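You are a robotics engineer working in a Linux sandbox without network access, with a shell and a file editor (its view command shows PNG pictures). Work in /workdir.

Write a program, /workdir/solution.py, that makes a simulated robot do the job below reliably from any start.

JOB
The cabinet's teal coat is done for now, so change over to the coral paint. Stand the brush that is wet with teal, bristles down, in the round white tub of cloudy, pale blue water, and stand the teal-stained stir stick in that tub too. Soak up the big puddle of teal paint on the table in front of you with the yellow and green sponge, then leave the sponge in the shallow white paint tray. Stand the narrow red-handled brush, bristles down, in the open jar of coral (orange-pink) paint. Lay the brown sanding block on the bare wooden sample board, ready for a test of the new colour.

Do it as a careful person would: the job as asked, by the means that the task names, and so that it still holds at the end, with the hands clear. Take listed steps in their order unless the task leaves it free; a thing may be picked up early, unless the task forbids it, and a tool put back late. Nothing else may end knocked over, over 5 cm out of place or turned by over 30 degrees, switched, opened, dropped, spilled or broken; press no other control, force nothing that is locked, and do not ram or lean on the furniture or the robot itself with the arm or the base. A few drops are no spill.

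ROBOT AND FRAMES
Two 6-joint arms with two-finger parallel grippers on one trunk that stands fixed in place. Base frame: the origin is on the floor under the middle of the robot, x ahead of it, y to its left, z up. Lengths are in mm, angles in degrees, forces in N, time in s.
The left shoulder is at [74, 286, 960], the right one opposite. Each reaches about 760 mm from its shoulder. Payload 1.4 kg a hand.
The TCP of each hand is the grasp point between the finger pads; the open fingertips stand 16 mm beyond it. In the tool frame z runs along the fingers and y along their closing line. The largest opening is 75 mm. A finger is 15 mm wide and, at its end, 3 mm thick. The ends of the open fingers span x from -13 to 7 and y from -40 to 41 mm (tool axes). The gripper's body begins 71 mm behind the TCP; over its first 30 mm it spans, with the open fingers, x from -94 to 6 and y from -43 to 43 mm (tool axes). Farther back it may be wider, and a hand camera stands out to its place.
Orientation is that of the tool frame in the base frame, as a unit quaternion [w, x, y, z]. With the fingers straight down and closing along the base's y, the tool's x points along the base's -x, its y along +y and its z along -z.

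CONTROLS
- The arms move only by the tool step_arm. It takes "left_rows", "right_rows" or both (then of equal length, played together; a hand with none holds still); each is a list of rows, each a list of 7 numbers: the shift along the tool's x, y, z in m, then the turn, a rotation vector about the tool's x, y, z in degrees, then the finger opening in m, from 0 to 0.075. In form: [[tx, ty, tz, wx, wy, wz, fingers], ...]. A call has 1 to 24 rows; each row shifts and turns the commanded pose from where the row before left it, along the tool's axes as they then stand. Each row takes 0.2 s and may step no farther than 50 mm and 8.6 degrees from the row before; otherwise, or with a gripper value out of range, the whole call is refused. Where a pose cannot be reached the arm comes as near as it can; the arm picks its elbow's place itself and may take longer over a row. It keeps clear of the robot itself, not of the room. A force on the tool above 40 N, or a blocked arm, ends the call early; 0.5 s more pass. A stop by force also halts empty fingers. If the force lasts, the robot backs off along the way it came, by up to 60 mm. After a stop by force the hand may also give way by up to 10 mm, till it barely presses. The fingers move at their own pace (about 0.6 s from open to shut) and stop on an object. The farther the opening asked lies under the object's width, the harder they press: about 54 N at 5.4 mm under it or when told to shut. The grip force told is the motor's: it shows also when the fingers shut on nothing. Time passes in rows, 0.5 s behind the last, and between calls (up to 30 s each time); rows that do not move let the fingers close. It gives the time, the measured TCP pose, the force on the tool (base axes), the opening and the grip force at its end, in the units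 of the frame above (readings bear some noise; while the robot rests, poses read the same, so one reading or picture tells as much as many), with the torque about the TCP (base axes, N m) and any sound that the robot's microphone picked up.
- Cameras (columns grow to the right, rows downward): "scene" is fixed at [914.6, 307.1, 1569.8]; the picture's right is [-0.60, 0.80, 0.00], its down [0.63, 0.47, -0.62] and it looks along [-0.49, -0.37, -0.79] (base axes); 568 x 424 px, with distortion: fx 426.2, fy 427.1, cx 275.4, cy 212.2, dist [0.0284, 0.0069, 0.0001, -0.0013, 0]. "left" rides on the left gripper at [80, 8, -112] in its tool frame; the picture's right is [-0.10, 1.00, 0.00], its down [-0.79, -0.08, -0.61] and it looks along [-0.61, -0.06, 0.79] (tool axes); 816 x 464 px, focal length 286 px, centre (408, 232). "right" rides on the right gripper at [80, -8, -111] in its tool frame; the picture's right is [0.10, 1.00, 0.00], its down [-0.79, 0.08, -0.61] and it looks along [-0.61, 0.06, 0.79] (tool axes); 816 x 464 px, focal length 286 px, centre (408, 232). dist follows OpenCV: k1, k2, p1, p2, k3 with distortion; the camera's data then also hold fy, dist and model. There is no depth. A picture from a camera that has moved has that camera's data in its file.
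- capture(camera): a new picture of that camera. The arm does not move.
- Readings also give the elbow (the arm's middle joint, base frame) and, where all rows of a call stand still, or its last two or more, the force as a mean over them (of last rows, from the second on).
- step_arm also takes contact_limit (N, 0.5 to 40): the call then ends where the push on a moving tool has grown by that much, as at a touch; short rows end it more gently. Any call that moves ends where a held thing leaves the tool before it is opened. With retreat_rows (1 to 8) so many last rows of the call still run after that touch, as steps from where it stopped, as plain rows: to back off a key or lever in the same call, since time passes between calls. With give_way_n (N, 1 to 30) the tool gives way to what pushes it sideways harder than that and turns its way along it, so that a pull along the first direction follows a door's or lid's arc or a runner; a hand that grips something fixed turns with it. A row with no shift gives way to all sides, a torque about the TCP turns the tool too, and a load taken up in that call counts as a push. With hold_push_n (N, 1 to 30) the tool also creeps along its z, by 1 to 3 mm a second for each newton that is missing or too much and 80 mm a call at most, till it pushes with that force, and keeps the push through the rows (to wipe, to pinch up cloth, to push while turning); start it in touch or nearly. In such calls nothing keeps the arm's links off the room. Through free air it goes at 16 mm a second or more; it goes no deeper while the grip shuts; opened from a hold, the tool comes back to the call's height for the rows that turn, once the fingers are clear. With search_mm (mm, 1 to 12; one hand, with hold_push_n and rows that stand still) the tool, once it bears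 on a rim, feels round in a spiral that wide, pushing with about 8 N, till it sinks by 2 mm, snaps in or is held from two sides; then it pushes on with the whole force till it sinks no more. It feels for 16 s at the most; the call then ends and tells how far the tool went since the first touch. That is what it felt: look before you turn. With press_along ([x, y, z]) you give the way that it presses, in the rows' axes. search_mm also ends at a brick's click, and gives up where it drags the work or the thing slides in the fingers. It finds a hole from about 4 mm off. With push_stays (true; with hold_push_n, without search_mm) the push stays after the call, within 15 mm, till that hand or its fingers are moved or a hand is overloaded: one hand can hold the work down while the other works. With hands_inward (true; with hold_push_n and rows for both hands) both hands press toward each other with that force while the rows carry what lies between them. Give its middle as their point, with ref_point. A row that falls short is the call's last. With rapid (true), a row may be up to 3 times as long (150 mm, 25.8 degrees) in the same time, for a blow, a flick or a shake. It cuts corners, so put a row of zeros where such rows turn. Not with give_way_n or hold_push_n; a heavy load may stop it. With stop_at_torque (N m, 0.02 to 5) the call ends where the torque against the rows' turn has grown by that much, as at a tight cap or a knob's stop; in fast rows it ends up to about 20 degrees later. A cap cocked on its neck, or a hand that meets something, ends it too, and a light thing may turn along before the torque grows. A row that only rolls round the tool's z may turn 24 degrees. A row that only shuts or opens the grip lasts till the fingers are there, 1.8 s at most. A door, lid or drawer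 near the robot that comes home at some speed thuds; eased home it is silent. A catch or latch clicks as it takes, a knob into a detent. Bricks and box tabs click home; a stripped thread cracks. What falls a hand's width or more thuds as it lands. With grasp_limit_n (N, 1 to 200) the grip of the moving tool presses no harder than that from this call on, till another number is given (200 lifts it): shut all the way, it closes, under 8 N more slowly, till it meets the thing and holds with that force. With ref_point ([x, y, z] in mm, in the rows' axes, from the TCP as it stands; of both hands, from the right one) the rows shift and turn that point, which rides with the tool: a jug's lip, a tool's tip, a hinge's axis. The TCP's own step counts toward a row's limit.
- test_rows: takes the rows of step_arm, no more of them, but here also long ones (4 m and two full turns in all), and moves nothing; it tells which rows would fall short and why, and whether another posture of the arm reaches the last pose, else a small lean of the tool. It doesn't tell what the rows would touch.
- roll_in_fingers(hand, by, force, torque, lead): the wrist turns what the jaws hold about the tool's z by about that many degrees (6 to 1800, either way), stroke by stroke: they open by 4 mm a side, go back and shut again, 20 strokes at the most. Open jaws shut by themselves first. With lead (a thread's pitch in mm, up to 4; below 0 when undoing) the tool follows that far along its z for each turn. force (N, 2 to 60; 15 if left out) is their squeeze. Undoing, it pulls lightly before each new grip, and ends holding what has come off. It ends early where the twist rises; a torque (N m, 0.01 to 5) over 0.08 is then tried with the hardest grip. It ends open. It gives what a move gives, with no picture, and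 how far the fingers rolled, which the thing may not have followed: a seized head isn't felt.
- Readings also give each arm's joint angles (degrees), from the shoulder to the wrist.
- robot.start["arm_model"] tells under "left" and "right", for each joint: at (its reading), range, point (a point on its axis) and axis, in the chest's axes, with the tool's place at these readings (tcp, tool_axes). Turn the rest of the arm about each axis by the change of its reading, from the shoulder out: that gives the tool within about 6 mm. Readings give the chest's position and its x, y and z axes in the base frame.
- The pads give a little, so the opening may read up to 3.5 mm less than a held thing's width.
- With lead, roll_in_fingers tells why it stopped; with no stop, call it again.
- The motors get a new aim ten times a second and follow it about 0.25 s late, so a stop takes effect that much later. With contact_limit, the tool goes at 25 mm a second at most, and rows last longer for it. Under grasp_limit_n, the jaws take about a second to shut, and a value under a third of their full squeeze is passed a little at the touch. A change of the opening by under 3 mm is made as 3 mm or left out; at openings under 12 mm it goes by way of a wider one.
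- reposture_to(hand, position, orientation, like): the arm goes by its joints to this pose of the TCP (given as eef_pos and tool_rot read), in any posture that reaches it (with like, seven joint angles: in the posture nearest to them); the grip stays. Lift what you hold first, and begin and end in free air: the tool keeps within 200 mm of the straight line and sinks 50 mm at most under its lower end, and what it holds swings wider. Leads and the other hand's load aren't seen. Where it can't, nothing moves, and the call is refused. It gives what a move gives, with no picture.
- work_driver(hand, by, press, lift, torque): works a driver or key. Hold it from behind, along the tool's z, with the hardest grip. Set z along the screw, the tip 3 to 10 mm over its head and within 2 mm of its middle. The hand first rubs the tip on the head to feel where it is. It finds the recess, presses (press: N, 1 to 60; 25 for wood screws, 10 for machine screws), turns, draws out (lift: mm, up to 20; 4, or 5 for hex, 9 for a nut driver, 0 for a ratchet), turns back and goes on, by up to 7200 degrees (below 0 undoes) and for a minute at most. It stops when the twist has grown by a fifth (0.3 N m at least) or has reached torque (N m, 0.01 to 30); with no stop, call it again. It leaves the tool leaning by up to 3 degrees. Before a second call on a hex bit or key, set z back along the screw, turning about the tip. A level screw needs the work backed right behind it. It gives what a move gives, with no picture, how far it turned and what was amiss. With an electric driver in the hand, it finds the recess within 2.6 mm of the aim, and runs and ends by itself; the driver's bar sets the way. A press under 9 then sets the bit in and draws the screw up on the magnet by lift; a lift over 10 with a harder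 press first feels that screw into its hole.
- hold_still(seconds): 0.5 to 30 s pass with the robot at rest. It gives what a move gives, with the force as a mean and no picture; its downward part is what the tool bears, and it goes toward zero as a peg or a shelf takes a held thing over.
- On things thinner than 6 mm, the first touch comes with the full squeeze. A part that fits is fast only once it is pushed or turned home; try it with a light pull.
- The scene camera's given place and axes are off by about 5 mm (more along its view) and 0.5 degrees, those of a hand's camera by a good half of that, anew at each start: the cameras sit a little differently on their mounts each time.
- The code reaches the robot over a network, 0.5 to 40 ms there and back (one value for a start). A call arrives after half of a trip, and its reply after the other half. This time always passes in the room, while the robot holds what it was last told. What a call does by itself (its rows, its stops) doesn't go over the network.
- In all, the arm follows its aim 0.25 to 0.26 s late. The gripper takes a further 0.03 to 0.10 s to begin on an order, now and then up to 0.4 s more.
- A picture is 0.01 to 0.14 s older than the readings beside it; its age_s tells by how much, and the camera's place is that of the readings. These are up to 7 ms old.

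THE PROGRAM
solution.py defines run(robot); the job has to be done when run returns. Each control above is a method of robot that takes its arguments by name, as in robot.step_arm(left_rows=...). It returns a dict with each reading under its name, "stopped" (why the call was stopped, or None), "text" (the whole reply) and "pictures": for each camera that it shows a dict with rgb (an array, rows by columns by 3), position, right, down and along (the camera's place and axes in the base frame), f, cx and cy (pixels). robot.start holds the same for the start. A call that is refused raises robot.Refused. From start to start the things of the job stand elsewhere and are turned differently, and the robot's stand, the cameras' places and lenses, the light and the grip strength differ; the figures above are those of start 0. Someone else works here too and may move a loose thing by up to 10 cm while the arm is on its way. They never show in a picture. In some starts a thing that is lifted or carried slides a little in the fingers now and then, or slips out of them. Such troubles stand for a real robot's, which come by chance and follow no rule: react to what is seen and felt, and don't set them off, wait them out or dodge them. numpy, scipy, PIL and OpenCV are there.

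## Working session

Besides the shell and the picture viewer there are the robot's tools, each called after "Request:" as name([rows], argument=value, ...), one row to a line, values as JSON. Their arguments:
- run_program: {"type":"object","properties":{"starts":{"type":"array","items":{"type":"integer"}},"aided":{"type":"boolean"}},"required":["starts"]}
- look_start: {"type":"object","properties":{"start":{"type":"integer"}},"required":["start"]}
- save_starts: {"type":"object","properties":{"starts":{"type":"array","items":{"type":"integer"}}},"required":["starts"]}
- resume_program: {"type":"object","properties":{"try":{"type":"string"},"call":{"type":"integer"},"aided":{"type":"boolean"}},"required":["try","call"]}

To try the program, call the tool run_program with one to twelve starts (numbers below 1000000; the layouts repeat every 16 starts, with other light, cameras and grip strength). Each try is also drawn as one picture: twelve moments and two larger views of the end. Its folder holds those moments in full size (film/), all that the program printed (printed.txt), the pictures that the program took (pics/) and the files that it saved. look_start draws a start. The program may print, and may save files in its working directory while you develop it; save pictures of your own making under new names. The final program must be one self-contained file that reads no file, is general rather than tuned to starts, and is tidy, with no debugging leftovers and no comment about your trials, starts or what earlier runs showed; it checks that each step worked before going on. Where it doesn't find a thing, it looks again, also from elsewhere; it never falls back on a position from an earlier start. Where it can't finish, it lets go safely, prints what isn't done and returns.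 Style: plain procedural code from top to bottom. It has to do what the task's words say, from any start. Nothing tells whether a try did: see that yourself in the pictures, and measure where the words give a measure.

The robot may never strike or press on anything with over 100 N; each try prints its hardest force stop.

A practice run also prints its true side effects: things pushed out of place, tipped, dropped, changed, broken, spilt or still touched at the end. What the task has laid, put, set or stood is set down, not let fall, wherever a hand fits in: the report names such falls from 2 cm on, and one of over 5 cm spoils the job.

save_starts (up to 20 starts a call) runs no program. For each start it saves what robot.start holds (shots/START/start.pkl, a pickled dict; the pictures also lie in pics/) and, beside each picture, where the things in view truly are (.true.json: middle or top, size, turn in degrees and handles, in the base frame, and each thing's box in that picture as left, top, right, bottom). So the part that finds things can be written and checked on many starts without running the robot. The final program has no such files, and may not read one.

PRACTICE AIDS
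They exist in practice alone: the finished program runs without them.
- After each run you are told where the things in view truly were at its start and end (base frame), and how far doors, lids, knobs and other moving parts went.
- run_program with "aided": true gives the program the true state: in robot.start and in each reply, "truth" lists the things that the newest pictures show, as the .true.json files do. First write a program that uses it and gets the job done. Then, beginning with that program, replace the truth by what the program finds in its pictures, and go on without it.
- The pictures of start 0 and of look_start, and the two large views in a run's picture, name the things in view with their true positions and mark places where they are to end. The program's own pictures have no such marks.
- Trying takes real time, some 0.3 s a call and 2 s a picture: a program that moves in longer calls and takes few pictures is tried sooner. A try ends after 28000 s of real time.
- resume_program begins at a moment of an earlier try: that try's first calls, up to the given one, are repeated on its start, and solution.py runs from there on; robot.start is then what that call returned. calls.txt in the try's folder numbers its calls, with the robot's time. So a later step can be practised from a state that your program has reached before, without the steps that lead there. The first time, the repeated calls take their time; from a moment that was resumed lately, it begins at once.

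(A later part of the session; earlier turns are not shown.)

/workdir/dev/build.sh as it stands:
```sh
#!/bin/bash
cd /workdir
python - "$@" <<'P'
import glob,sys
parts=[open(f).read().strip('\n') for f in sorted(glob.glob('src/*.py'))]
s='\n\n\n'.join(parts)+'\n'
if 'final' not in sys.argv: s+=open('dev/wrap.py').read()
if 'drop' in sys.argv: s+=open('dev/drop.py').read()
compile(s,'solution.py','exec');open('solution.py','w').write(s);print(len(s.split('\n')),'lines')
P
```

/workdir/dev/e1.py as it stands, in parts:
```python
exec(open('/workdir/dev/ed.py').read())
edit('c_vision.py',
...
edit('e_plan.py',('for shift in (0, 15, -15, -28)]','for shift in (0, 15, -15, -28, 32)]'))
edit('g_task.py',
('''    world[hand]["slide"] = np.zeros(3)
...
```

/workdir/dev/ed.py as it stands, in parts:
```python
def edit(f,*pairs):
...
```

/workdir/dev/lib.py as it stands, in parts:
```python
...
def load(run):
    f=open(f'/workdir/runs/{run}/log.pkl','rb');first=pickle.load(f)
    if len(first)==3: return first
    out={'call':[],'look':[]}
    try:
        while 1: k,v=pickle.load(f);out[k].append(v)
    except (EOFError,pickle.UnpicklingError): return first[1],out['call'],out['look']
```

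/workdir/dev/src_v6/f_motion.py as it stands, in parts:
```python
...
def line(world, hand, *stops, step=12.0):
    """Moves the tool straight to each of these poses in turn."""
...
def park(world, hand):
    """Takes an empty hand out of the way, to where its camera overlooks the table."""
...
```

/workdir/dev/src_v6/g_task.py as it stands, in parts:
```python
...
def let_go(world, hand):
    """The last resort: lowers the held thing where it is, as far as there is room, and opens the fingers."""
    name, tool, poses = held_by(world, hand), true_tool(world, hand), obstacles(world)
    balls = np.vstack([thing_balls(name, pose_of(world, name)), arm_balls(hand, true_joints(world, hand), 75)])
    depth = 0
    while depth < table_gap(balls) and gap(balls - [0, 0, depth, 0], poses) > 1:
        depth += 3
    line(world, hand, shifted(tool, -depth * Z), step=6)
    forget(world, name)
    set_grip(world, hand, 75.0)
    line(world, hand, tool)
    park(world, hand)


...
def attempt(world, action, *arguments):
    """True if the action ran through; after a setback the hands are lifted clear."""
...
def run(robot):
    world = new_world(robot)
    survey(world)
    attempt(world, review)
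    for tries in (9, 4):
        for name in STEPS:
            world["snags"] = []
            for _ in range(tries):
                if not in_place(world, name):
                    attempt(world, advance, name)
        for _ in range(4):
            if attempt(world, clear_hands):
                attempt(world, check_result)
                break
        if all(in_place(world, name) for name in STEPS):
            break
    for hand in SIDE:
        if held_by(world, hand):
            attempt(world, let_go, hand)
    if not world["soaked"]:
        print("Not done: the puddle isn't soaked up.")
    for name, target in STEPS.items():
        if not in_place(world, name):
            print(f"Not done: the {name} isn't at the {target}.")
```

View /workdir/runs/021_start214/film.png

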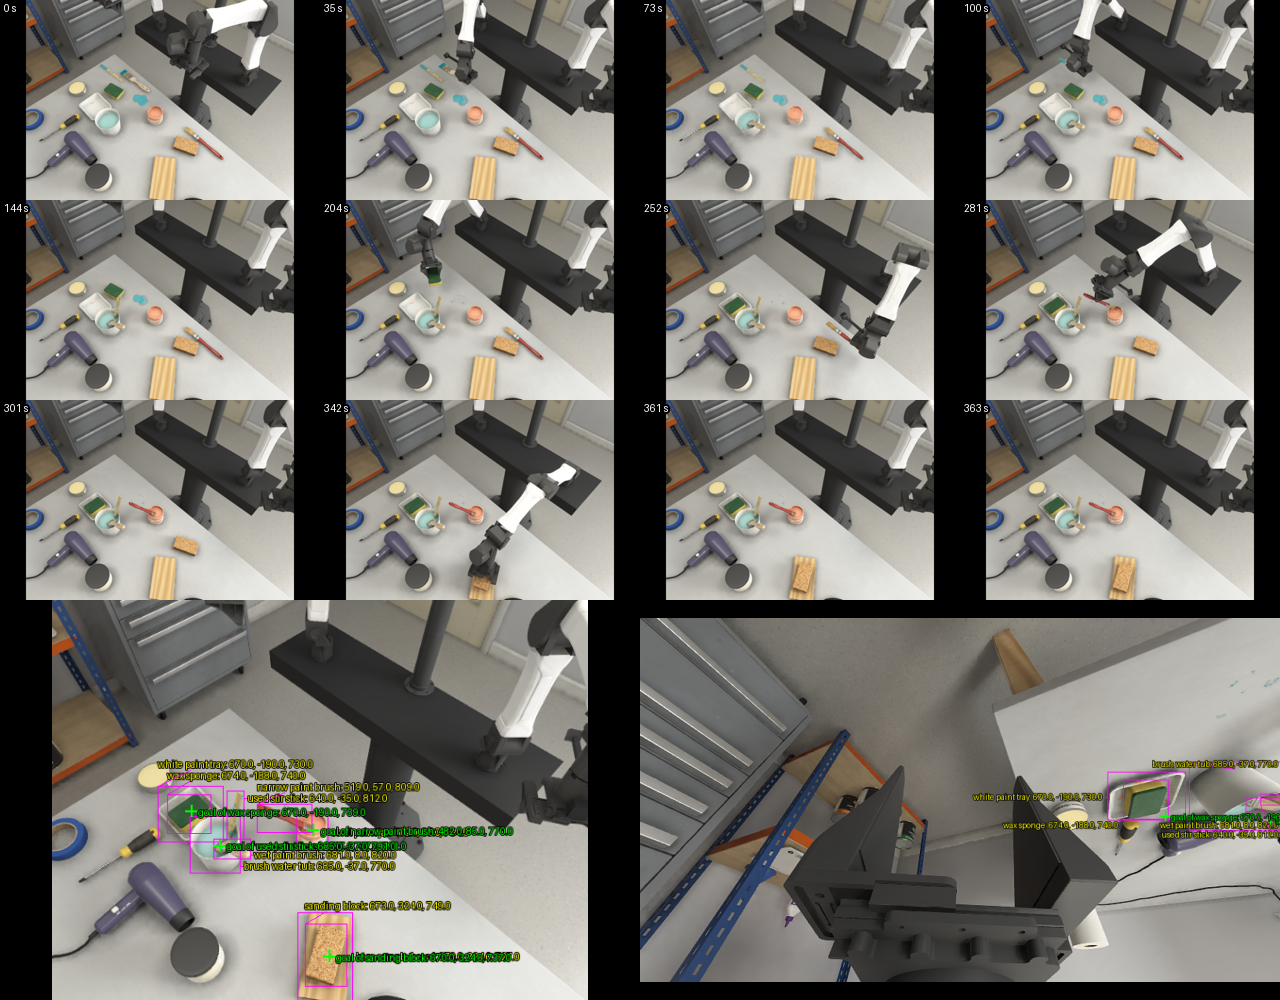

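```bash
cd /workdir; sed -n '145,195p' runs/021_start214/calls.txt | tr '\n' ';'; echo; ls runs/021_start214/pics/*.png | sed 's/.*\///' | tr '\n' ' '; cat > dev/t_end.py <<'P'
import sys,glob,cv2,numpy as np,json
rows=[]
for run in sys.argv[1:]:
    sc=sorted(glob.glob(f'/workdir/runs/{run}/pics/*_scene.png'))
    rt=sorted(glob.glob(f'/workdir/runs/{run}/pics/*_right.png'))
    def top(f):
        d=json.load(open(f[:-3]+'json'));im=cv2.imread(f)
        p=np.array(d['position']);R=np.array([d['right'],d['down'],d['along']]).T
        xs=np.arange(780,330,-1.5);ys=np.arange(330,-400,-1.5)
        g=np.dstack([*np.meshgrid(xs,ys,indexing='ij'),np.full((len(xs),len(ys)),720.)])
        l=(g-p)@R;u=l[...,:2]/np.maximum(l[...,2:],1)*d['f']+[d['cx'],d['cy']]
        return cv2.remap(im,u.astype(np.float32),None,cv2.INTER_CUBIC)
    t=np.hstack([top(sc[1]),top(sc[-1]),top(rt[-1])])
    cv2.putText(t,run,(5,20),0,.6,(0,0,255),2)
    rows.append(t)
cv2.imwrite('/workdir/dev/v.png',np.vstack(rows))
P
python dev/t_end.py 021_start20{8,9} 021_start21{0,1}; cp dev/v.png dev/v1.png; python dev/t_end.py 021_start21{2,3,4,5}
```

```text
145 251.4 s capture;146 252.1 s capture;147 259.8 s step_arm;148 265.2 s step_arm;149 265.9 s step_arm;150 265.9 s capture;151 266.7 s capture;152 269.4 s step_arm;153 270.1 s reposture_to;154 274.5 s step_arm;155 274.5 s capture;156 275.4 s capture;157 278.1 s step_arm;158 279.1 s step_arm;159 280.1 s step_arm;160 280.1 s capture;161 281.0 s capture;162 284.0 s step_arm;163 284.9 s step_arm;164 285.9 s step_arm;165 287.6 s step_arm;166 288.8 s step_arm;167 291.1 s step_arm;168 291.2 s capture;169 291.6 s capture;170 297.8 s step_arm;171 298.5 s step_arm;172 299.7 s step_arm;173 299.7 s capture;174 300.2 s capture;175 300.7 s capture;176 301.3 s capture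;177 311.7 s step_arm;178 312.4 s step_arm;179 312.4 s capture;180 315.3 s step_arm;181 315.3 s capture;182 317.1 s step_arm;183 319.6 s step_arm;184 320.6 s step_arm;185 321.5 s step_arm;186 322.6 s step_arm;187 324.2 s hold_still;188 324.2 s capture;189 327.2 s step_arm;190 327.2 s capture;191 328.0 s capture;192 335.4 s step_arm;193 336.4 s step_arm;194 336.4 s capture;195 337.0 s capture;
000_left.png 000_right.png 000_scene.png 003_left.png 004_right.png 005_scene.png 006_scene.png 007_scene.png 010_right.png 012_right.png 022_right.png 024_right.png 025_scene.png 029_right.png 030_scene.png 034_right.png 035_scene.png 044_right.png 045_scene.png 051_right.png 052_scene.png 053_scene.png 054_scene.png 058_right.png 061_right.png 069_right.png 072_right.png 073_scene.png 077_right.png 078_scene.png 082_right.png 083_scene.png 091_right.png 092_scene.png 099_right.png 100_left.png 101_scene.png 102_scene.png 103_scene.png 107_right.png 109_right.png 117_right.png 119_right.png 120_scene.png 122_right.png 123_scene.png 131_right.png 132_scene.png 134_right.png 135_scene.png 138_right.png 139_scene.png 146_right.png 147_scene.png 150_right.png 151_scene.png 152_scene.png 153_scene.png 155_left.png 157_left.png 164_left.png 166_left.png 167_scene.png 172_left.png 173_scene.png 177_left.png 178_scene.png 182_left.png 183_scene.png 190_left.png 191_scene.png 195_left.png 196_scene.png 197_scene.png 198_scene.png 201_left.png 203_left.png 211_left.png 213_left.png 214_scene.png 217_left.png 218_scene.png 222_left.png 223_scene.png 230_left.png 231_scene.png 234_left.png 235_scene.png 236_left.png 237_right.png 238_scene.png 239_scene.png 240_scene.png 241_scene.png 242_scene.png 
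```

View /workdir/dev/v1.png

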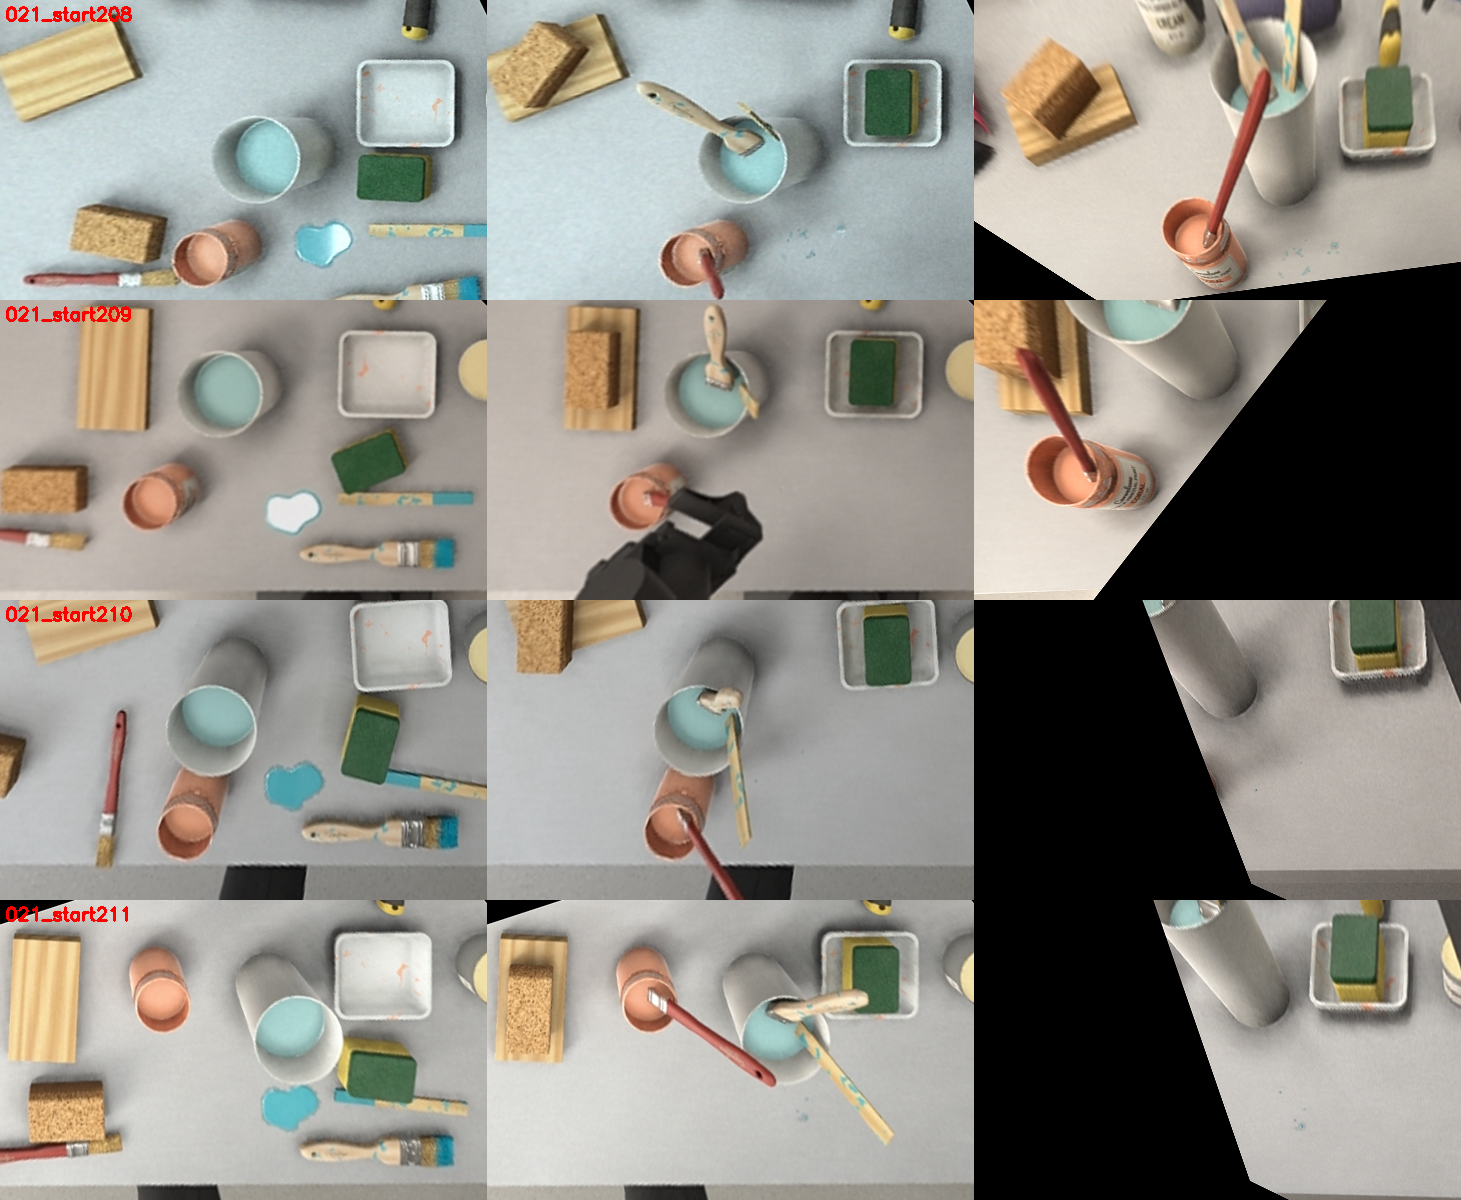

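View /workdir/dev/v.png

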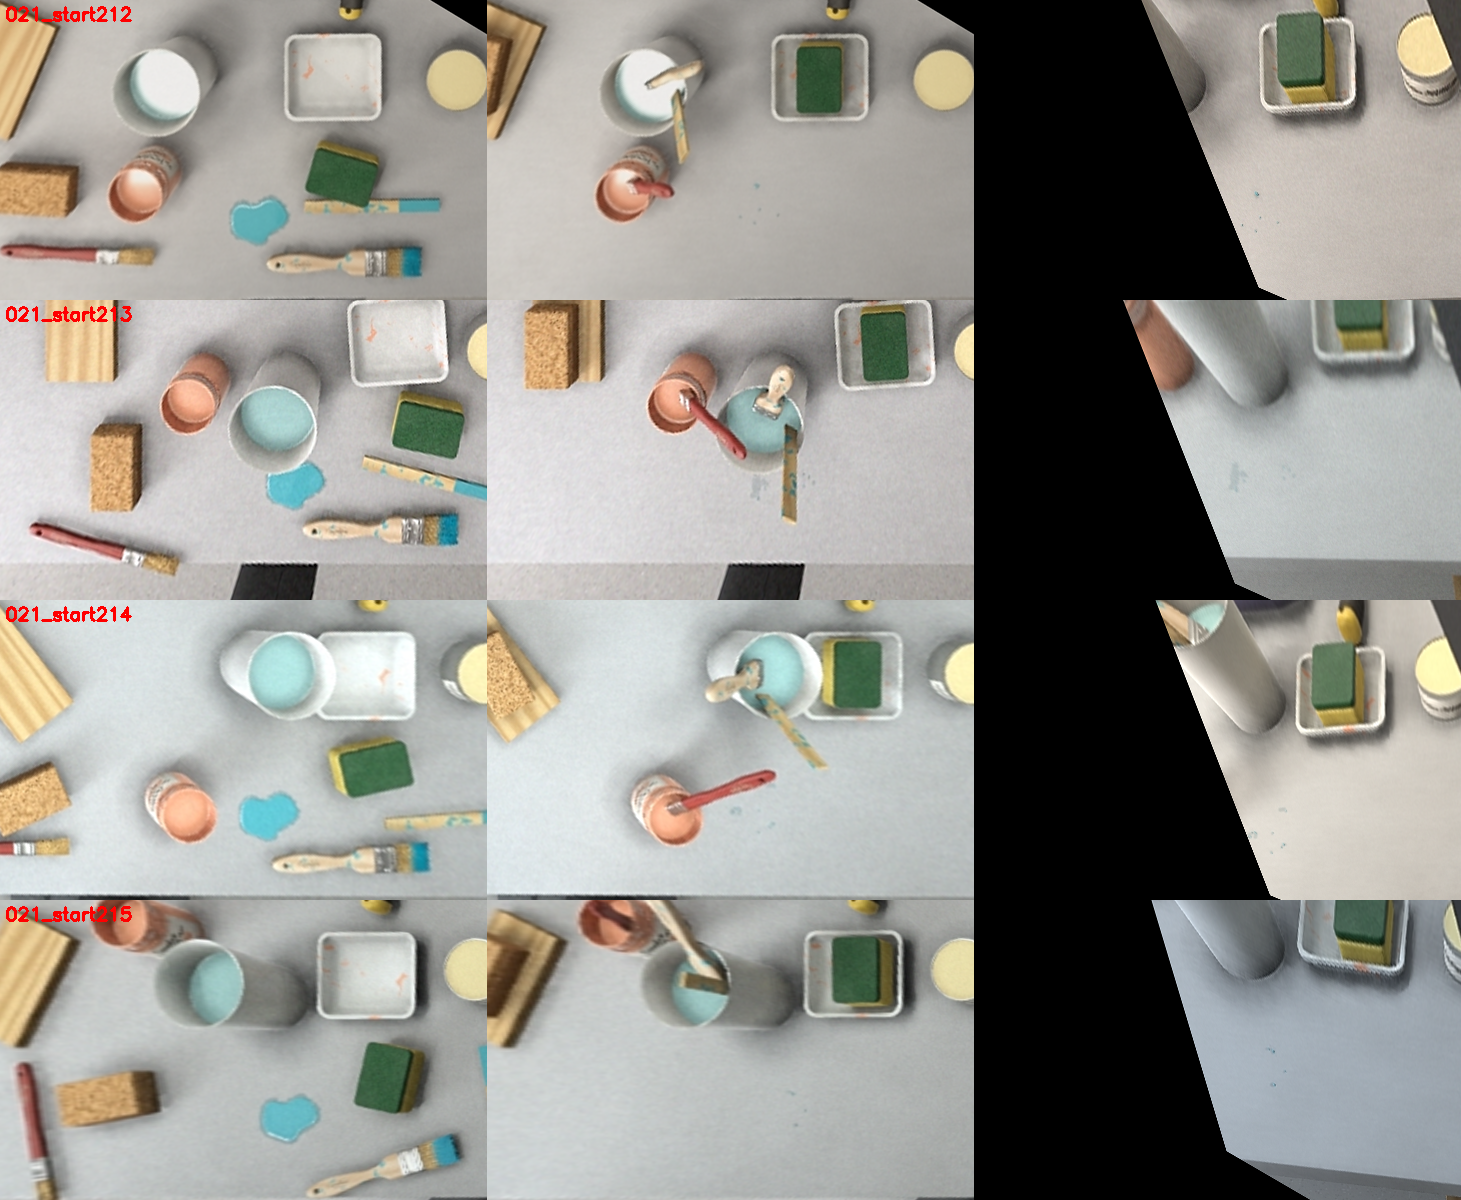

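```bash
cd /workdir; python - <<'P'
import cv2,numpy as np
d='runs/021_start214/pics/'
def g(f): 
    im=cv2.imread(d+f); return cv2.resize(im,(int(im.shape[1]*400/im.shape[0]),400))
rows=[np.hstack([g(a),g(b)]) for a,b in (('166_left.png','167_scene.png'),('172_left.png','173_scene.png'),('177_left.png','178_scene.png'))]
cv2.imwrite('dev/v.png',np.vstack(rows))
P
tail -14 runs/021_start209/calls.txt; ls runs/021_start209/pics/*.png | tail -12; cat dev/wrap.py
```

```text
230 409.5 s capture
231 409.9 s capture
232 410.2 s capture
233 410.6 s capture
234 410.9 s capture
235 411.8 s capture
236 412.7 s capture
237 413.0 s capture
238 414.3 s capture
239 415.5 s capture
240 416.5 s capture
241 423.0 s step_arm
242 423.0 s capture
243 424.0 s capture
runs/021_start209/pics/255_scene.png
runs/021_start209/pics/256_left.png
runs/021_start209/pics/257_right.png
runs/021_start209/pics/258_scene.png
runs/021_start209/pics/259_scene.png
runs/021_start209/pics/260_scene.png
runs/021_start209/pics/261_scene.png
runs/021_start209/pics/262_scene.png
runs/021_start209/pics/263_left.png
runs/021_start209/pics/264_right.png
runs/021_start209/pics/266_right.png
runs/021_start209/pics/267_scene.png


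# ---- practice logging
import sys as _sys, pickle as _pickle, time as _time, traceback as _tb, copy as _copy
_TN={'wet paint brush':WET,'used stir stick':STICK,'wax sponge':SPONGE,'narrow paint brush':NARROW,'sanding block':BLOCK,'brush water tub':TUB,'white paint tray':TRAY,'coral paint jar':JAR,'bare sample board':BOARD}
np.set_printoptions(precision=1,suppress=True,linewidth=200)
_S={'n':0,'truth':{},'calls':[],'depth':0,'looks':[]}
_F=open('log.txt','w');_P=open('log.pkl','wb')
def _dump(k,v): _pickle.dump((k,v),_P);_P.flush()
def _log(*a): print(' '*_S['depth']+' '.join(str(x) for x in a),file=_F,flush=True)
def _tr(n):
    t=_S['truth'].get(n)
    if not t: return ''
    return 'TRUE c%s yaw %s tilt %s z %s'%([round(x) for x in t['centre']],t.get('yaw'),t.get('tilt'),t.get('foot_top_z',t.get('top_z')))
def _est(w,n):
    if n not in w['where']: return 'unknown'
    p=pose_of(w,n);return 'EST %s c%s yaw %.0f tilt %.0f'%(w['where'][n],[round(x) for x in middle_of(n,p)],bearing(p[1][:,0]),np.degrees(np.arccos(np.clip(p[1][2,2],-1,1))))
class _R:
    def __init__(s,r): s.r=r;s.start=r.start;s.Refused=r.Refused
    def __getattr__(s,k):
        def f(**kw):
            r=getattr(s.r,k)(**kw);_S['n']+=1
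            for t in r.get('truth') or []:
                if t['name'] in _TN:
                    n=_TN[t['name']];o=_S['truth'].get(n)
                    if o and _S.get('w') and _S['w']['where'].get(n) not in SIDE and np.linalg.norm(np.subtract(o['centre'],t['centre']))>9 and n not in _S.get('busy',()): _log('!!MOVED call',_S['n'],n,o['centre'],'->',t['centre'])
                    _S['truth'][n]=t
            if 'w' in _S: _S['busy']=[n for n,x in _S['w']['where'].items() if x in SIDE]+(_S.get('busy',[]) if not r.get('truth') else [])
            _pickle.dump(('call',(k,kw,{a:b for a,b in r.items() if k=='capture' or a!='pictures'})),_P);_P.flush()
            if r.get('stopped'): _log('!!STOP call',_S['n'],r['stopped'][:110])
            for l in r['text'].split('\n'):
                if any(x in l for x in ('sound','heard','thud','leant','out of reach')): _log('!!TEXT call',_S['n'],l[:200])
            return r
        return f
def _wrap(name,show=None):
    if name not in globals(): return
    g=globals()[name]
    def f(w,*a,**k):
        _S['depth']+=1;_S['w']=w
        if name=='look': _S['grades']={};before=_copy.deepcopy({k:v for k,v in w.items() if k not in('robot','shots','clutter','reply','left','right')});before.update({h:{a:b for a,b in w[h].items() if a!='imprint'} for h in SIDE})
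        try: r=g(w,*a,**k)
        except Setback as e:
            if not hasattr(e,'told'): e.told=1;_log('!!SETBACK #%d'%_S['n'],name,e)
            raise
        finally: _S['depth']-=1
        if name=='look': _dump('look',dict(n=_S['n'],src=a[0],wanted=list(a[1]) if len(a)>1 else [],anywhere=len(a)>2 and a[2],start='picture' in k,before=before,reply={k:v for k,v in w['reply'].items() if k!='pictures'},truth=dict(_S['truth']),after=_copy.deepcopy({k:w[k] for k in('mean','anchor','where')})))
        _log('#%d t%.0f'%(_S['n'],w['reply']['time']),name,*[x for x in a if isinstance(x,(str,float,int))],show(w,r,*a) if show else '-> %s'%(r,))
        return r
    globals()[name]=f
def _mv(w,r,h,*a):
    tool=a[0] if np.ndim(a[-1])==0 else a[-1]
    t=true_tool(w,h)
    return 'to %s err %s %.1fdeg op %.0f'%(tool[0].round(),t[0]-tool[0],apart(t,tool)[1],w['reply'][h+'_opening'])
def _mv2(w,r,h,*a): return _mv(w,r,h,[x for x in a if isinstance(x,tuple)][-1],0)
def _lk(w,r,src,*a):
    s=' '.join('%s %.2f/%.1f'%(n[:3]+n[-1],*g) for n,g in _S['grades'].items() if g[1]>.1)
    for n in [x for x in [src in SIDE and held_by(w,src)] if x]+list(a[0] if a and len(a[0])<4 else []): s+='\n        ~ '+n+' '+_est(w,n)+' '+_tr(n)
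    return s
for _n in ('travel','line','settle'): _wrap(_n,_mv2)
_wrap('look',_lk)
_wrap('set_grip',lambda w,r,h,*a:'-> %.1f %.0fN'%(r,w['reply'][h+'_finger_force']))
_wrap('take',lambda w,r,h,n,g,*a:'grasp %s %s'%(g[0],g[1][:,2]*10))
_wrap('put',lambda w,r,h,t,*a:'')
_wrap('advance',lambda w,r,n:'%s %s'%(_est(w,n),_tr(n)))
_wrap('plan',lambda w,r,n:'-> %s'%(r and (r[0],r[1],r[3][0]),))
_search=search
_agree=agreement
def agreement(shots,n,poses):
    r=_agree(shots,n,poses)
    if _sys._getframe(1).f_code.co_name!='fit_alone': _S['grades'][n]=r
    return r
def search(w,shot,poses,n,anyw):
    r=_search(w,shot,poses,n,anyw);_log('  search',n,anyw,'-> %s %s'%(None if r is None else (middle_of(n,r).round(),round(bearing(r[1][:,0])),round(np.degrees(np.arccos(min(r[1][2,2],1))))),_tr(n)));return r
_track=track
def track(*a):
    r=_track(*a);big=np.abs(r[1]-a[4]).max()>3.5 or r[0]<.45;_log('  !!SLIDE' if big else '  track','%.2f'%r[0],r[1]);return r
_best=best_suspect
def best_suspect(shots,n,sus,others,dev):
    if dev is STANDING: _log('  suspects',*['%.2f+%.2f/%.1f y%.0f'%(s,*f[:2],bearing(f[2][1][:,0])) for s,f in [(s,fit_alone(shots,n,p,others,dev)) for s,p in sus]])
    return _best(shots,n,sus,others,dev)
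for _n in ('locate','soak','withdraw','set_aside','overlook'): _wrap(_n)
_wrap('paint_left',lambda w,r,*a:'!!LEFT %d of %d'%(len(r),len(w['puddle'])))
_run=run
def run(robot):
    t0=_time.time();r=_R(robot);_dump('start',robot.start)
    try:
        _run(r)
    except Exception: _log(_tb.format_exc());print(_tb.format_exc()[-700:])
    for n in STEPS: _log('FINAL',n,_est(_S['w'],n),_tr(n))
    _log('END calls',_S['n'],'real',round(_time.time()-t0),'cpu',round(_time.process_time()),'MB',__import__('resource').getrusage(0).ru_maxrss//1024)
```

View /workdir/dev/v.png

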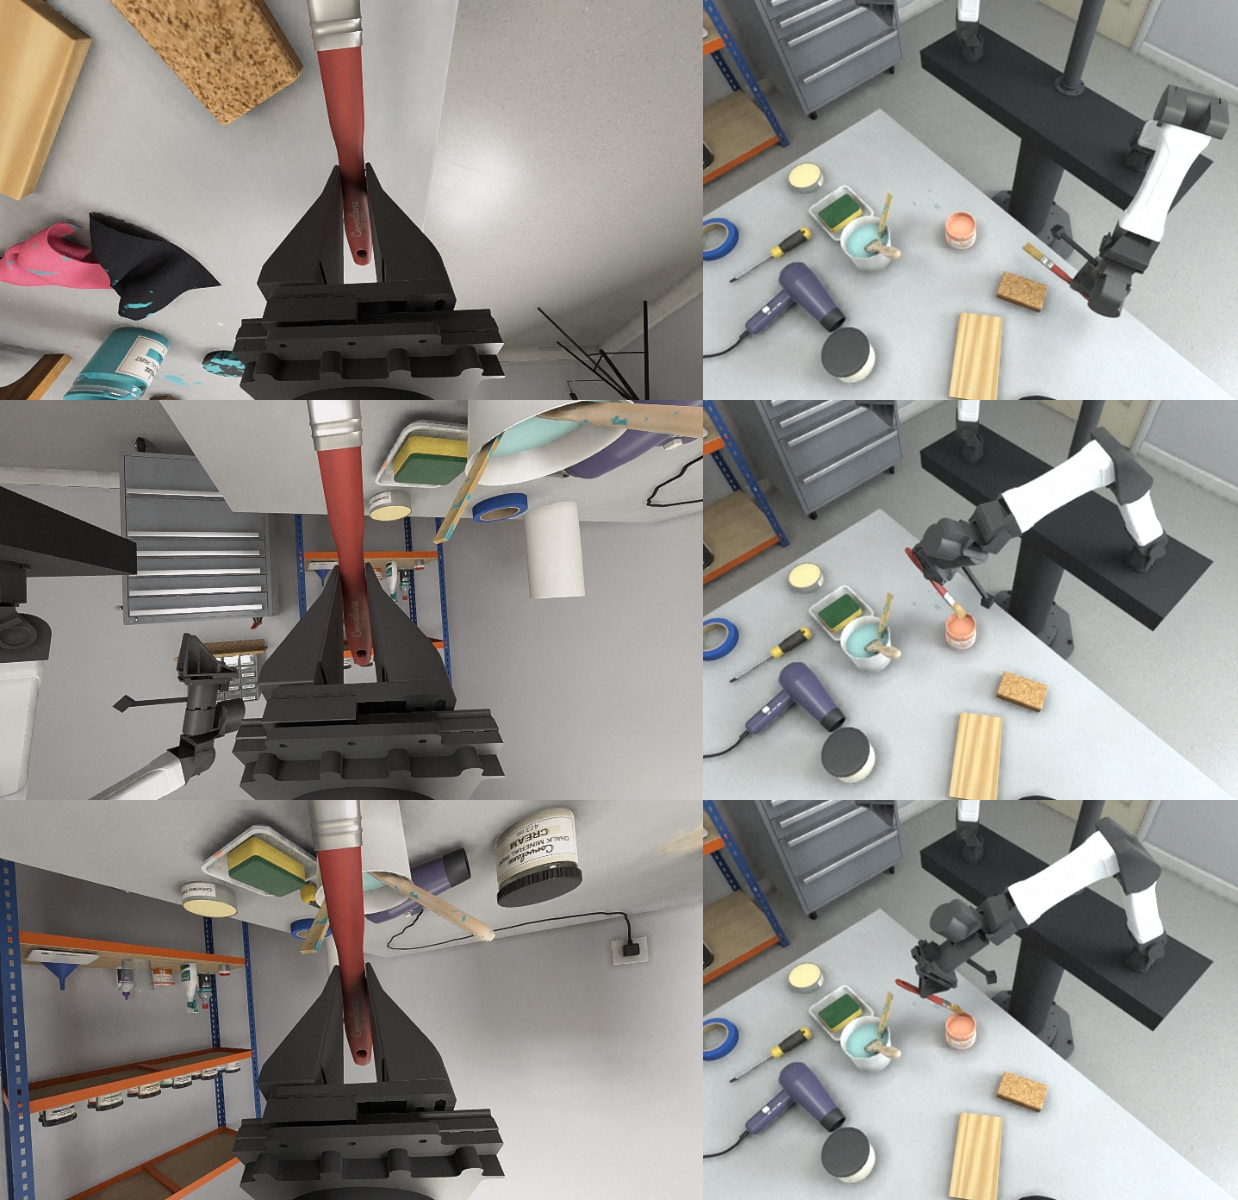

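View /workdir/runs/021_start209/film.png

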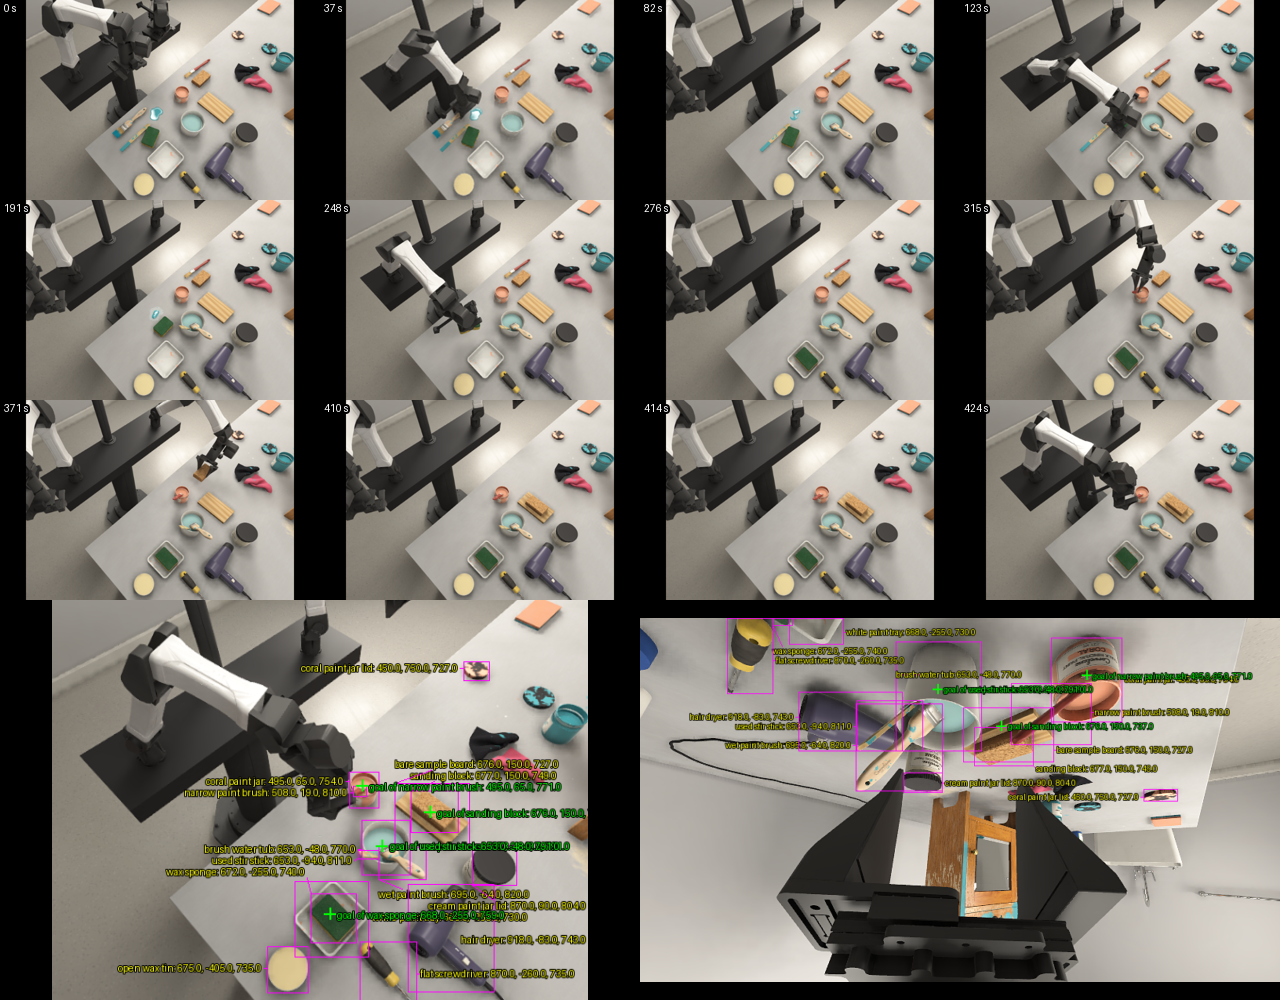

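```bash
cd /workdir; export OMP_NUM_THREADS=1; python - <<'P'
exec(open('dev/ed.py').read())
edit('g_task.py',
 ("""    line(world, hand, tool)
    park(world, hand)
""","""    line(world, hand, tool)
"""),
 ("""            attempt(world, let_go, hand)
""","""            attempt(world, let_go, hand)
        attempt(world, park, hand)
"""))
P
dev/build.sh
```

```text
1875 lines
```

Request:
run_program(starts=[214,216,217,218,219,220,221,222,223], aided=true)

```text
start 214: the program ran to its end; ended at 400 s after 252 calls; force stops 0; side effects: none; picture: runs/022_start214/film.png
truly, at the start (base frame, mm): wet paint brush middle [397.0, -176.0, 727.0], turned -87.0 degrees; brush water tub middle [685.0, -37.0, 770.0], turned -102.0 degrees; used stir stick middle [456.0, -331.0, 722.0], turned -85.0 degrees; wax sponge middle [538.0, -199.0, 736.0]; white paint tray middle [670.0, -190.0, 730.0], turned -90.0 degrees; sanding block middle [489.0, 298.0, 735.0], turned -65.0 degrees; bare sample board middle [670.0, 324.0, 727.0], turned 38.0 degrees; narrow paint brush middle [411.0, 349.0, 725.0], turned -89.0 degrees; coral paint jar middle [486.0, 84.0, 754.0], turned 160.0 degrees
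truly, at the end (base frame, mm): wet paint brush middle [681.0, 8.0, 821.0], turned -86.0 degrees; brush water tub middle [685.0, -37.0, 770.0], turned -102.0 degrees; used stir stick middle [638.0, -37.0, 813.0], turned 7.0 degrees; wax sponge middle [674.0, -188.0, 740.0]; white paint tray middle [673.0, -190.0, 730.0], turned -90.0 degrees; sanding block middle [670.0, 325.0, 749.0], turned 29.0 degrees; bare sample board middle [670.0, 324.0, 727.0], turned 38.0 degrees; narrow paint brush middle [499.0, 38.0, 811.0], turned 106.0 degrees; coral paint jar middle [486.0, 84.0, 754.0], turned 160.0 degrees
truly, parts that move: hair dryer switch slides from 0 (shut) to 26 (open) mm: -0 at the start, -0 to -0 on the way, -0 at the end; mirror door turns from 0 (shut) to 120 (open) degrees: 0 at the start, 0 to 0 on the way, 0 at the end
Setback: the stir stick slipped out of the fingers
Setback: the stir stick slipped out of the fingers

start 216: the program ran to its end; ended at 356 s after 218 calls; force stops 0; side effects: none; picture: runs/022_start216/film.png
truly, at the start (base frame, mm): wet paint brush middle [389.0, -289.0, 727.0], turned 88.0 degrees; brush water tub middle [631.0, -75.0, 770.0], turned 86.0 degrees; used stir stick middle [480.0, -280.0, 722.0], turned -90.0 degrees; wax sponge middle [544.0, -258.0, 736.0]; white paint tray middle [670.0, -240.0, 730.0], turned -90.0 degrees; sanding block middle [507.0, 271.0, 735.0], turned 157.0 degrees; bare sample board middle [703.0, 177.0, 727.0], turned -170.0 degrees; narrow paint brush middle [410.0, 246.0, 725.0], turned -93.0 degrees; coral paint jar middle [446.0, 50.0, 754.0], turned -43.0 degrees
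truly, at the end (base frame, mm): wet paint brush middle [632.0, -34.0, 817.0], turned -92.0 degrees; brush water tub middle [631.0, -75.0, 770.0], turned 86.0 degrees; used stir stick middle [678.0, -74.0, 812.0], turned 167.0 degrees; wax sponge middle [672.0, -241.0, 740.0]; white paint tray middle [672.0, -240.0, 730.0], turned -90.0 degrees; sanding block middle [688.0, 174.0, 749.0], turned -169.0 degrees; bare sample board middle [703.0, 177.0, 727.0], turned -170.0 degrees; narrow paint brush middle [455.0, 2.0, 811.0], turned 100.0 degrees; coral paint jar middle [446.0, 50.0, 754.0], turned -43.0 degrees; coral paint jar lid middle [450.0, 750.0, 727.0], turned -90.0 degrees
truly, parts that move: hair dryer switch slides from 0 (shut) to 26 (open) mm: -0 at the start, -0 to -0 on the way, -0 at the end

start 217: the program ran to its end; ended at 383 s after 225 calls; force stops 0; side effects: none; picture: runs/022_start217/film.png
truly, at the start (base frame, mm): wet paint brush middle [383.0, -190.0, 727.0], turned -83.0 degrees; brush water tub middle [610.0, -50.0, 770.0], turned -90.0 degrees; used stir stick middle [483.0, -248.0, 722.0], turned -91.0 degrees; wax sponge middle [546.0, -266.0, 736.0]; white paint tray middle [675.0, -216.0, 730.0], turned -86.0 degrees; sanding block middle [494.0, 265.0, 735.0], turned 128.0 degrees; bare sample board middle [683.0, 261.0, 727.0], turned 11.0 degrees; narrow paint brush middle [398.0, 221.0, 725.0], turned -90.0 degrees; coral paint jar middle [619.0, 83.0, 754.0], turned 142.0 degrees
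truly, at the end (base frame, mm): wet paint brush middle [651.0, -58.0, 818.0], turned 168.0 degrees; brush water tub middle [610.0, -50.0, 770.0], turned -90.0 degrees; used stir stick middle [600.0, -95.0, 812.0], turned 60.0 degrees; wax sponge middle [676.0, -217.0, 740.0]; white paint tray middle [675.0, -216.0, 730.0], turned -86.0 degrees; sanding block middle [671.0, 259.0, 749.0], turned -169.0 degrees; bare sample board middle [683.0, 261.0, 727.0], turned 11.0 degrees; narrow paint brush middle [604.0, 39.0, 809.0], turned 71.0 degrees; coral paint jar middle [619.0, 83.0, 754.0], turned 142.0 degrees
truly, parts that move: hair dryer switch slides from 0 (shut) to 26 (open) mm: -0 at the start, -0 to -0 on the way, -0 at the end

start 218: the program ran to its end; ended at 478 s after 278 calls; force stops 0; side effects: none; picture: runs/022_start218/film.png
truly, at the start (base frame, mm): wet paint brush middle [450.0, -238.0, 727.0], turned -90.0 degrees; brush water tub middle [711.0, -98.0, 770.0], turned 176.0 degrees; used stir stick middle [479.0, -405.0, 722.0], turned 10.0 degrees; wax sponge middle [586.0, -277.0, 736.0]; white paint tray middle [720.0, -240.0, 730.0], turned -90.0 degrees; sanding block middle [552.0, 328.0, 735.0], turned -177.0 degrees; bare sample board middle [773.0, 225.0, 727.0], turned -13.0 degrees; narrow paint brush middle [421.0, 106.0, 725.0], turned 80.0 degrees; coral paint jar middle [681.0, 23.0, 754.0], turned 89.0 degrees
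truly, at the end (base frame, mm): wet paint brush middle [670.0, -80.0, 824.0], turned -17.0 degrees; brush water tub middle [711.0, -98.0, 770.0], turned 176.0 degrees; used stir stick middle [671.0, -118.0, 810.0], turned 36.0 degrees; wax sponge middle [722.0, -240.0, 740.0]; white paint tray middle [722.0, -240.0, 730.0], turned -90.0 degrees; sanding block middle [774.0, 227.0, 749.0], turned 167.0 degrees; bare sample board middle [773.0, 225.0, 727.0], turned -13.0 degrees; narrow paint brush middle [637.0, 8.0, 820.0], turned 18.0 degrees; coral paint jar middle [681.0, 23.0, 754.0], turned 89.0 degrees
truly, parts that move: hair dryer switch slides from 0 (shut) to 26 (open) mm: -0 at the start, -0 to -0 on the way, -0 at the end; mirror door turns from 0 (shut) to 120 (open) degrees: 0 at the start, 0 to 0 on the way, 0 at the end
Setback: the stir stick needs another grasp
Setback: the stir stick slipped out of the fingers

start 219: the program ran to its end; ended at 379 s after 226 calls; force stops 0; side effects: none; picture: runs/022_start219/film.png
truly, at the start (base frame, mm): wet paint brush middle [350.0, -288.0, 727.0], turned -90.0 degrees; brush water tub middle [605.0, -147.0, 770.0], turned -174.0 degrees; used stir stick middle [416.0, -323.0, 722.0], turned 95.0 degrees; wax sponge middle [502.0, -300.0, 736.0]; white paint tray middle [620.0, -290.0, 730.0], turned -90.0 degrees; sanding block middle [463.0, 172.0, 735.0], turned -99.0 degrees; bare sample board middle [624.0, 238.0, 727.0], turned 44.0 degrees; narrow paint brush middle [337.0, 71.0, 725.0], turned 115.0 degrees; coral paint jar middle [498.0, -22.0, 754.0], turned 167.0 degrees
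truly, at the end (base frame, mm): wet paint brush middle [638.0, -120.0, 818.0], turned -139.0 degrees; brush water tub middle [605.0, -147.0, 770.0], turned -174.0 degrees; used stir stick middle [644.0, -172.0, 812.0], turned 145.0 degrees; wax sponge middle [623.0, -291.0, 740.0]; white paint tray middle [620.0, -290.0, 730.0], turned -90.0 degrees; sanding block middle [623.0, 241.0, 749.0], turned 44.0 degrees; bare sample board middle [624.0, 238.0, 727.0], turned 44.0 degrees; narrow paint brush middle [531.0, -56.0, 811.0], turned 133.0 degrees; coral paint jar middle [498.0, -22.0, 754.0], turned 167.0 degrees; coral paint jar lid middle [400.0, 700.0, 727.0], turned -90.0 degrees
truly, parts that move: hair dryer switch slides from 0 (shut) to 26 (open) mm: -0 at the start, -0 to -0 on the way, -0 at the end; mirror door turns from 0 (shut) to 120 (open) degrees: 0 at the start, 0 to 0 on the way, 0 at the end

start 220: the program ran to its end; ended at 407 s after 238 calls; force stops 0; side effects: none; picture: runs/022_start220/film.png
truly, at the start (base frame, mm): wet paint brush middle [350.0, -238.0, 727.0], turned -90.0 degrees; brush water tub middle [630.0, -107.0, 770.0], turned -86.0 degrees; used stir stick middle [417.0, -319.0, 722.0], turned -76.0 degrees; wax sponge middle [510.0, -260.0, 736.0]; white paint tray middle [628.0, -248.0, 730.0], turned -2.0 degrees; sanding block middle [448.0, 232.0, 735.0], turned 76.0 degrees; bare sample board middle [642.0, 214.0, 727.0], turned 53.0 degrees; narrow paint brush middle [327.0, 134.0, 725.0], turned -105.0 degrees; coral paint jar middle [454.0, 55.0, 754.0], turned -124.0 degrees
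truly, at the end (base frame, mm): wet paint brush middle [644.0, -67.0, 819.0], turned -110.0 degrees; brush water tub middle [630.0, -107.0, 770.0], turned -86.0 degrees; used stir stick middle [588.0, -89.0, 811.0], turned -11.0 degrees; wax sponge middle [628.0, -247.0, 740.0]; white paint tray middle [629.0, -248.0, 730.0], turned -1.0 degrees; sanding block middle [641.0, 216.0, 749.0], turned -137.0 degrees; bare sample board middle [642.0, 214.0, 727.0], turned 53.0 degrees; narrow paint brush middle [452.0, 7.0, 811.0], turned 88.0 degrees; coral paint jar middle [454.0, 55.0, 754.0], turned -124.0 degrees; coral paint jar lid middle [400.0, 750.0, 727.0], turned -90.0 degrees
truly, parts that move: hair dryer switch slides from 0 (shut) to 26 (open) mm: -0 at the start, -0 to -0 on the way, -0 at the end

start 221: the program ran to its end; ended at 411 s after 252 calls; force stops 0; side effects: none; picture: runs/022_start221/film.png
truly, at the start (base frame, mm): wet paint brush middle [401.0, -243.0, 727.0], turned -95.0 degrees; brush water tub middle [675.0, -20.0, 770.0], turned -130.0 degrees; used stir stick middle [480.0, -280.0, 722.0], turned -90.0 degrees; wax sponge middle [529.0, -268.0, 736.0]; white paint tray middle [658.0, -257.0, 730.0], turned -106.0 degrees; sanding block middle [468.0, 142.0, 735.0], turned -59.0 degrees; bare sample board middle [684.0, 239.0, 727.0], turned 10.0 degrees; narrow paint brush middle [431.0, 337.0, 725.0], turned -91.0 degrees; coral paint jar middle [487.0, 14.0, 754.0], turned 79.0 degrees
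truly, at the end (base frame, mm): wet paint brush middle [710.0, -45.0, 818.0], turned 143.0 degrees; brush water tub middle [675.0, -20.0, 770.0], turned -130.0 degrees; used stir stick middle [647.0, -57.0, 812.0], turned 35.0 degrees; wax sponge middle [660.0, -258.0, 740.0]; white paint tray middle [657.0, -257.0, 730.0], turned -106.0 degrees; sanding block middle [671.0, 238.0, 749.0], turned 11.0 degrees; bare sample board middle [684.0, 239.0, 727.0], turned 10.0 degrees; narrow paint brush middle [510.0, -28.0, 810.0], turned 120.0 degrees; coral paint jar middle [487.0, 14.0, 754.0], turned 79.0 degrees
truly, parts that move: hair dryer switch slides from 0 (shut) to 26 (open) mm: -0 at the start, -0 to -0 on the way, -0 at the end
Setback: the teal brush needs another grasp
Setback: the stir stick slipped out of the fingers

start 222: the program ran to its end; ended at 485 s after 270 calls; force stops 0; side effects: none; picture: runs/022_start222/film.png
truly, at the start (base frame, mm): wet paint brush middle [418.0, -225.0, 727.0], turned -107.0 degrees; brush water tub middle [721.0, -40.0, 770.0], turned 73.0 degrees; used stir stick middle [501.0, -328.0, 722.0], turned -92.0 degrees; wax sponge middle [560.0, -260.0, 736.0]; white paint tray middle [670.0, -240.0, 730.0], turned -90.0 degrees; sanding block middle [507.0, 221.0, 735.0], turned -84.0 degrees; bare sample board middle [708.0, 262.0, 727.0], turned -140.0 degrees; narrow paint brush middle [411.0, 214.0, 725.0], turned 105.0 degrees; coral paint jar middle [585.0, -54.0, 754.0], turned -109.0 degrees
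truly, at the end (base frame, mm): wet paint brush middle [707.0, -3.0, 815.0], turned -73.0 degrees; brush water tub middle [721.0, -40.0, 770.0], turned 73.0 degrees; used stir stick middle [739.0, -3.0, 806.0], turned -79.0 degrees; wax sponge middle [673.0, -241.0, 740.0]; white paint tray middle [671.0, -240.0, 730.0], turned -90.0 degrees; sanding block middle [699.0, 251.0, 749.0], turned 20.0 degrees; bare sample board middle [708.0, 262.0, 727.0], turned -140.0 degrees; narrow paint brush middle [581.0, -105.0, 812.0], turned 85.0 degrees; coral paint jar middle [585.0, -54.0, 754.0], turned -109.0 degrees; coral paint jar lid middle [450.0, 750.0, 727.0], turned -90.0 degrees
truly, parts that move: hair dryer switch slides from 0 (shut) to 26 (open) mm: -0 at the start, -0 to -0 on the way, -0 at the end; mirror door turns from 0 (shut) to 120 (open) degrees: 0 at the start, 0 to 0 on the way, 0 at the end
The stir stick was stood in the tub and lies nowhere else, but no picture shows it there.

start 223: the program ran to its end; ended at 366 s after 226 calls; force stops 0; side effects: none; picture: runs/022_start223/film.png
truly, at the start (base frame, mm): wet paint brush middle [400.0, -188.0, 727.0], turned -90.0 degrees; brush water tub middle [618.0, -40.0, 770.0], turned 175.0 degrees; used stir stick middle [480.0, -230.0, 722.0], turned -90.0 degrees; wax sponge middle [540.0, -208.0, 736.0]; white paint tray middle [676.0, -213.0, 730.0], turned 2.0 degrees; sanding block middle [409.0, 178.0, 735.0], turned 0.0 degrees; bare sample board middle [642.0, 277.0, 727.0], turned 125.0 degrees; narrow paint brush middle [372.0, 334.0, 725.0], turned -106.0 degrees; coral paint jar middle [459.0, 59.0, 754.0], turned 178.0 degrees
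truly, at the end (base frame, mm): wet paint brush middle [630.0, 1.0, 818.0], turned -106.0 degrees; brush water tub middle [618.0, -40.0, 770.0], turned 175.0 degrees; used stir stick middle [663.0, -52.0, 811.0], turned 150.0 degrees; wax sponge middle [677.0, -213.0, 740.0]; white paint tray middle [677.0, -213.0, 730.0], turned 2.0 degrees; sanding block middle [644.0, 274.0, 749.0], turned -45.0 degrees; bare sample board middle [642.0, 277.0, 727.0], turned 125.0 degrees; narrow paint brush middle [469.0, 11.0, 810.0], turned 102.0 degrees; coral paint jar middle [459.0, 59.0, 754.0], turned 178.0 degrees
truly, parts that move: hair dryer switch slides from 0 (shut) to 26 (open) mm: -0 at the start, -0 to -0 on the way, -0 at the end
Setback: the stir stick needs another grasp
```

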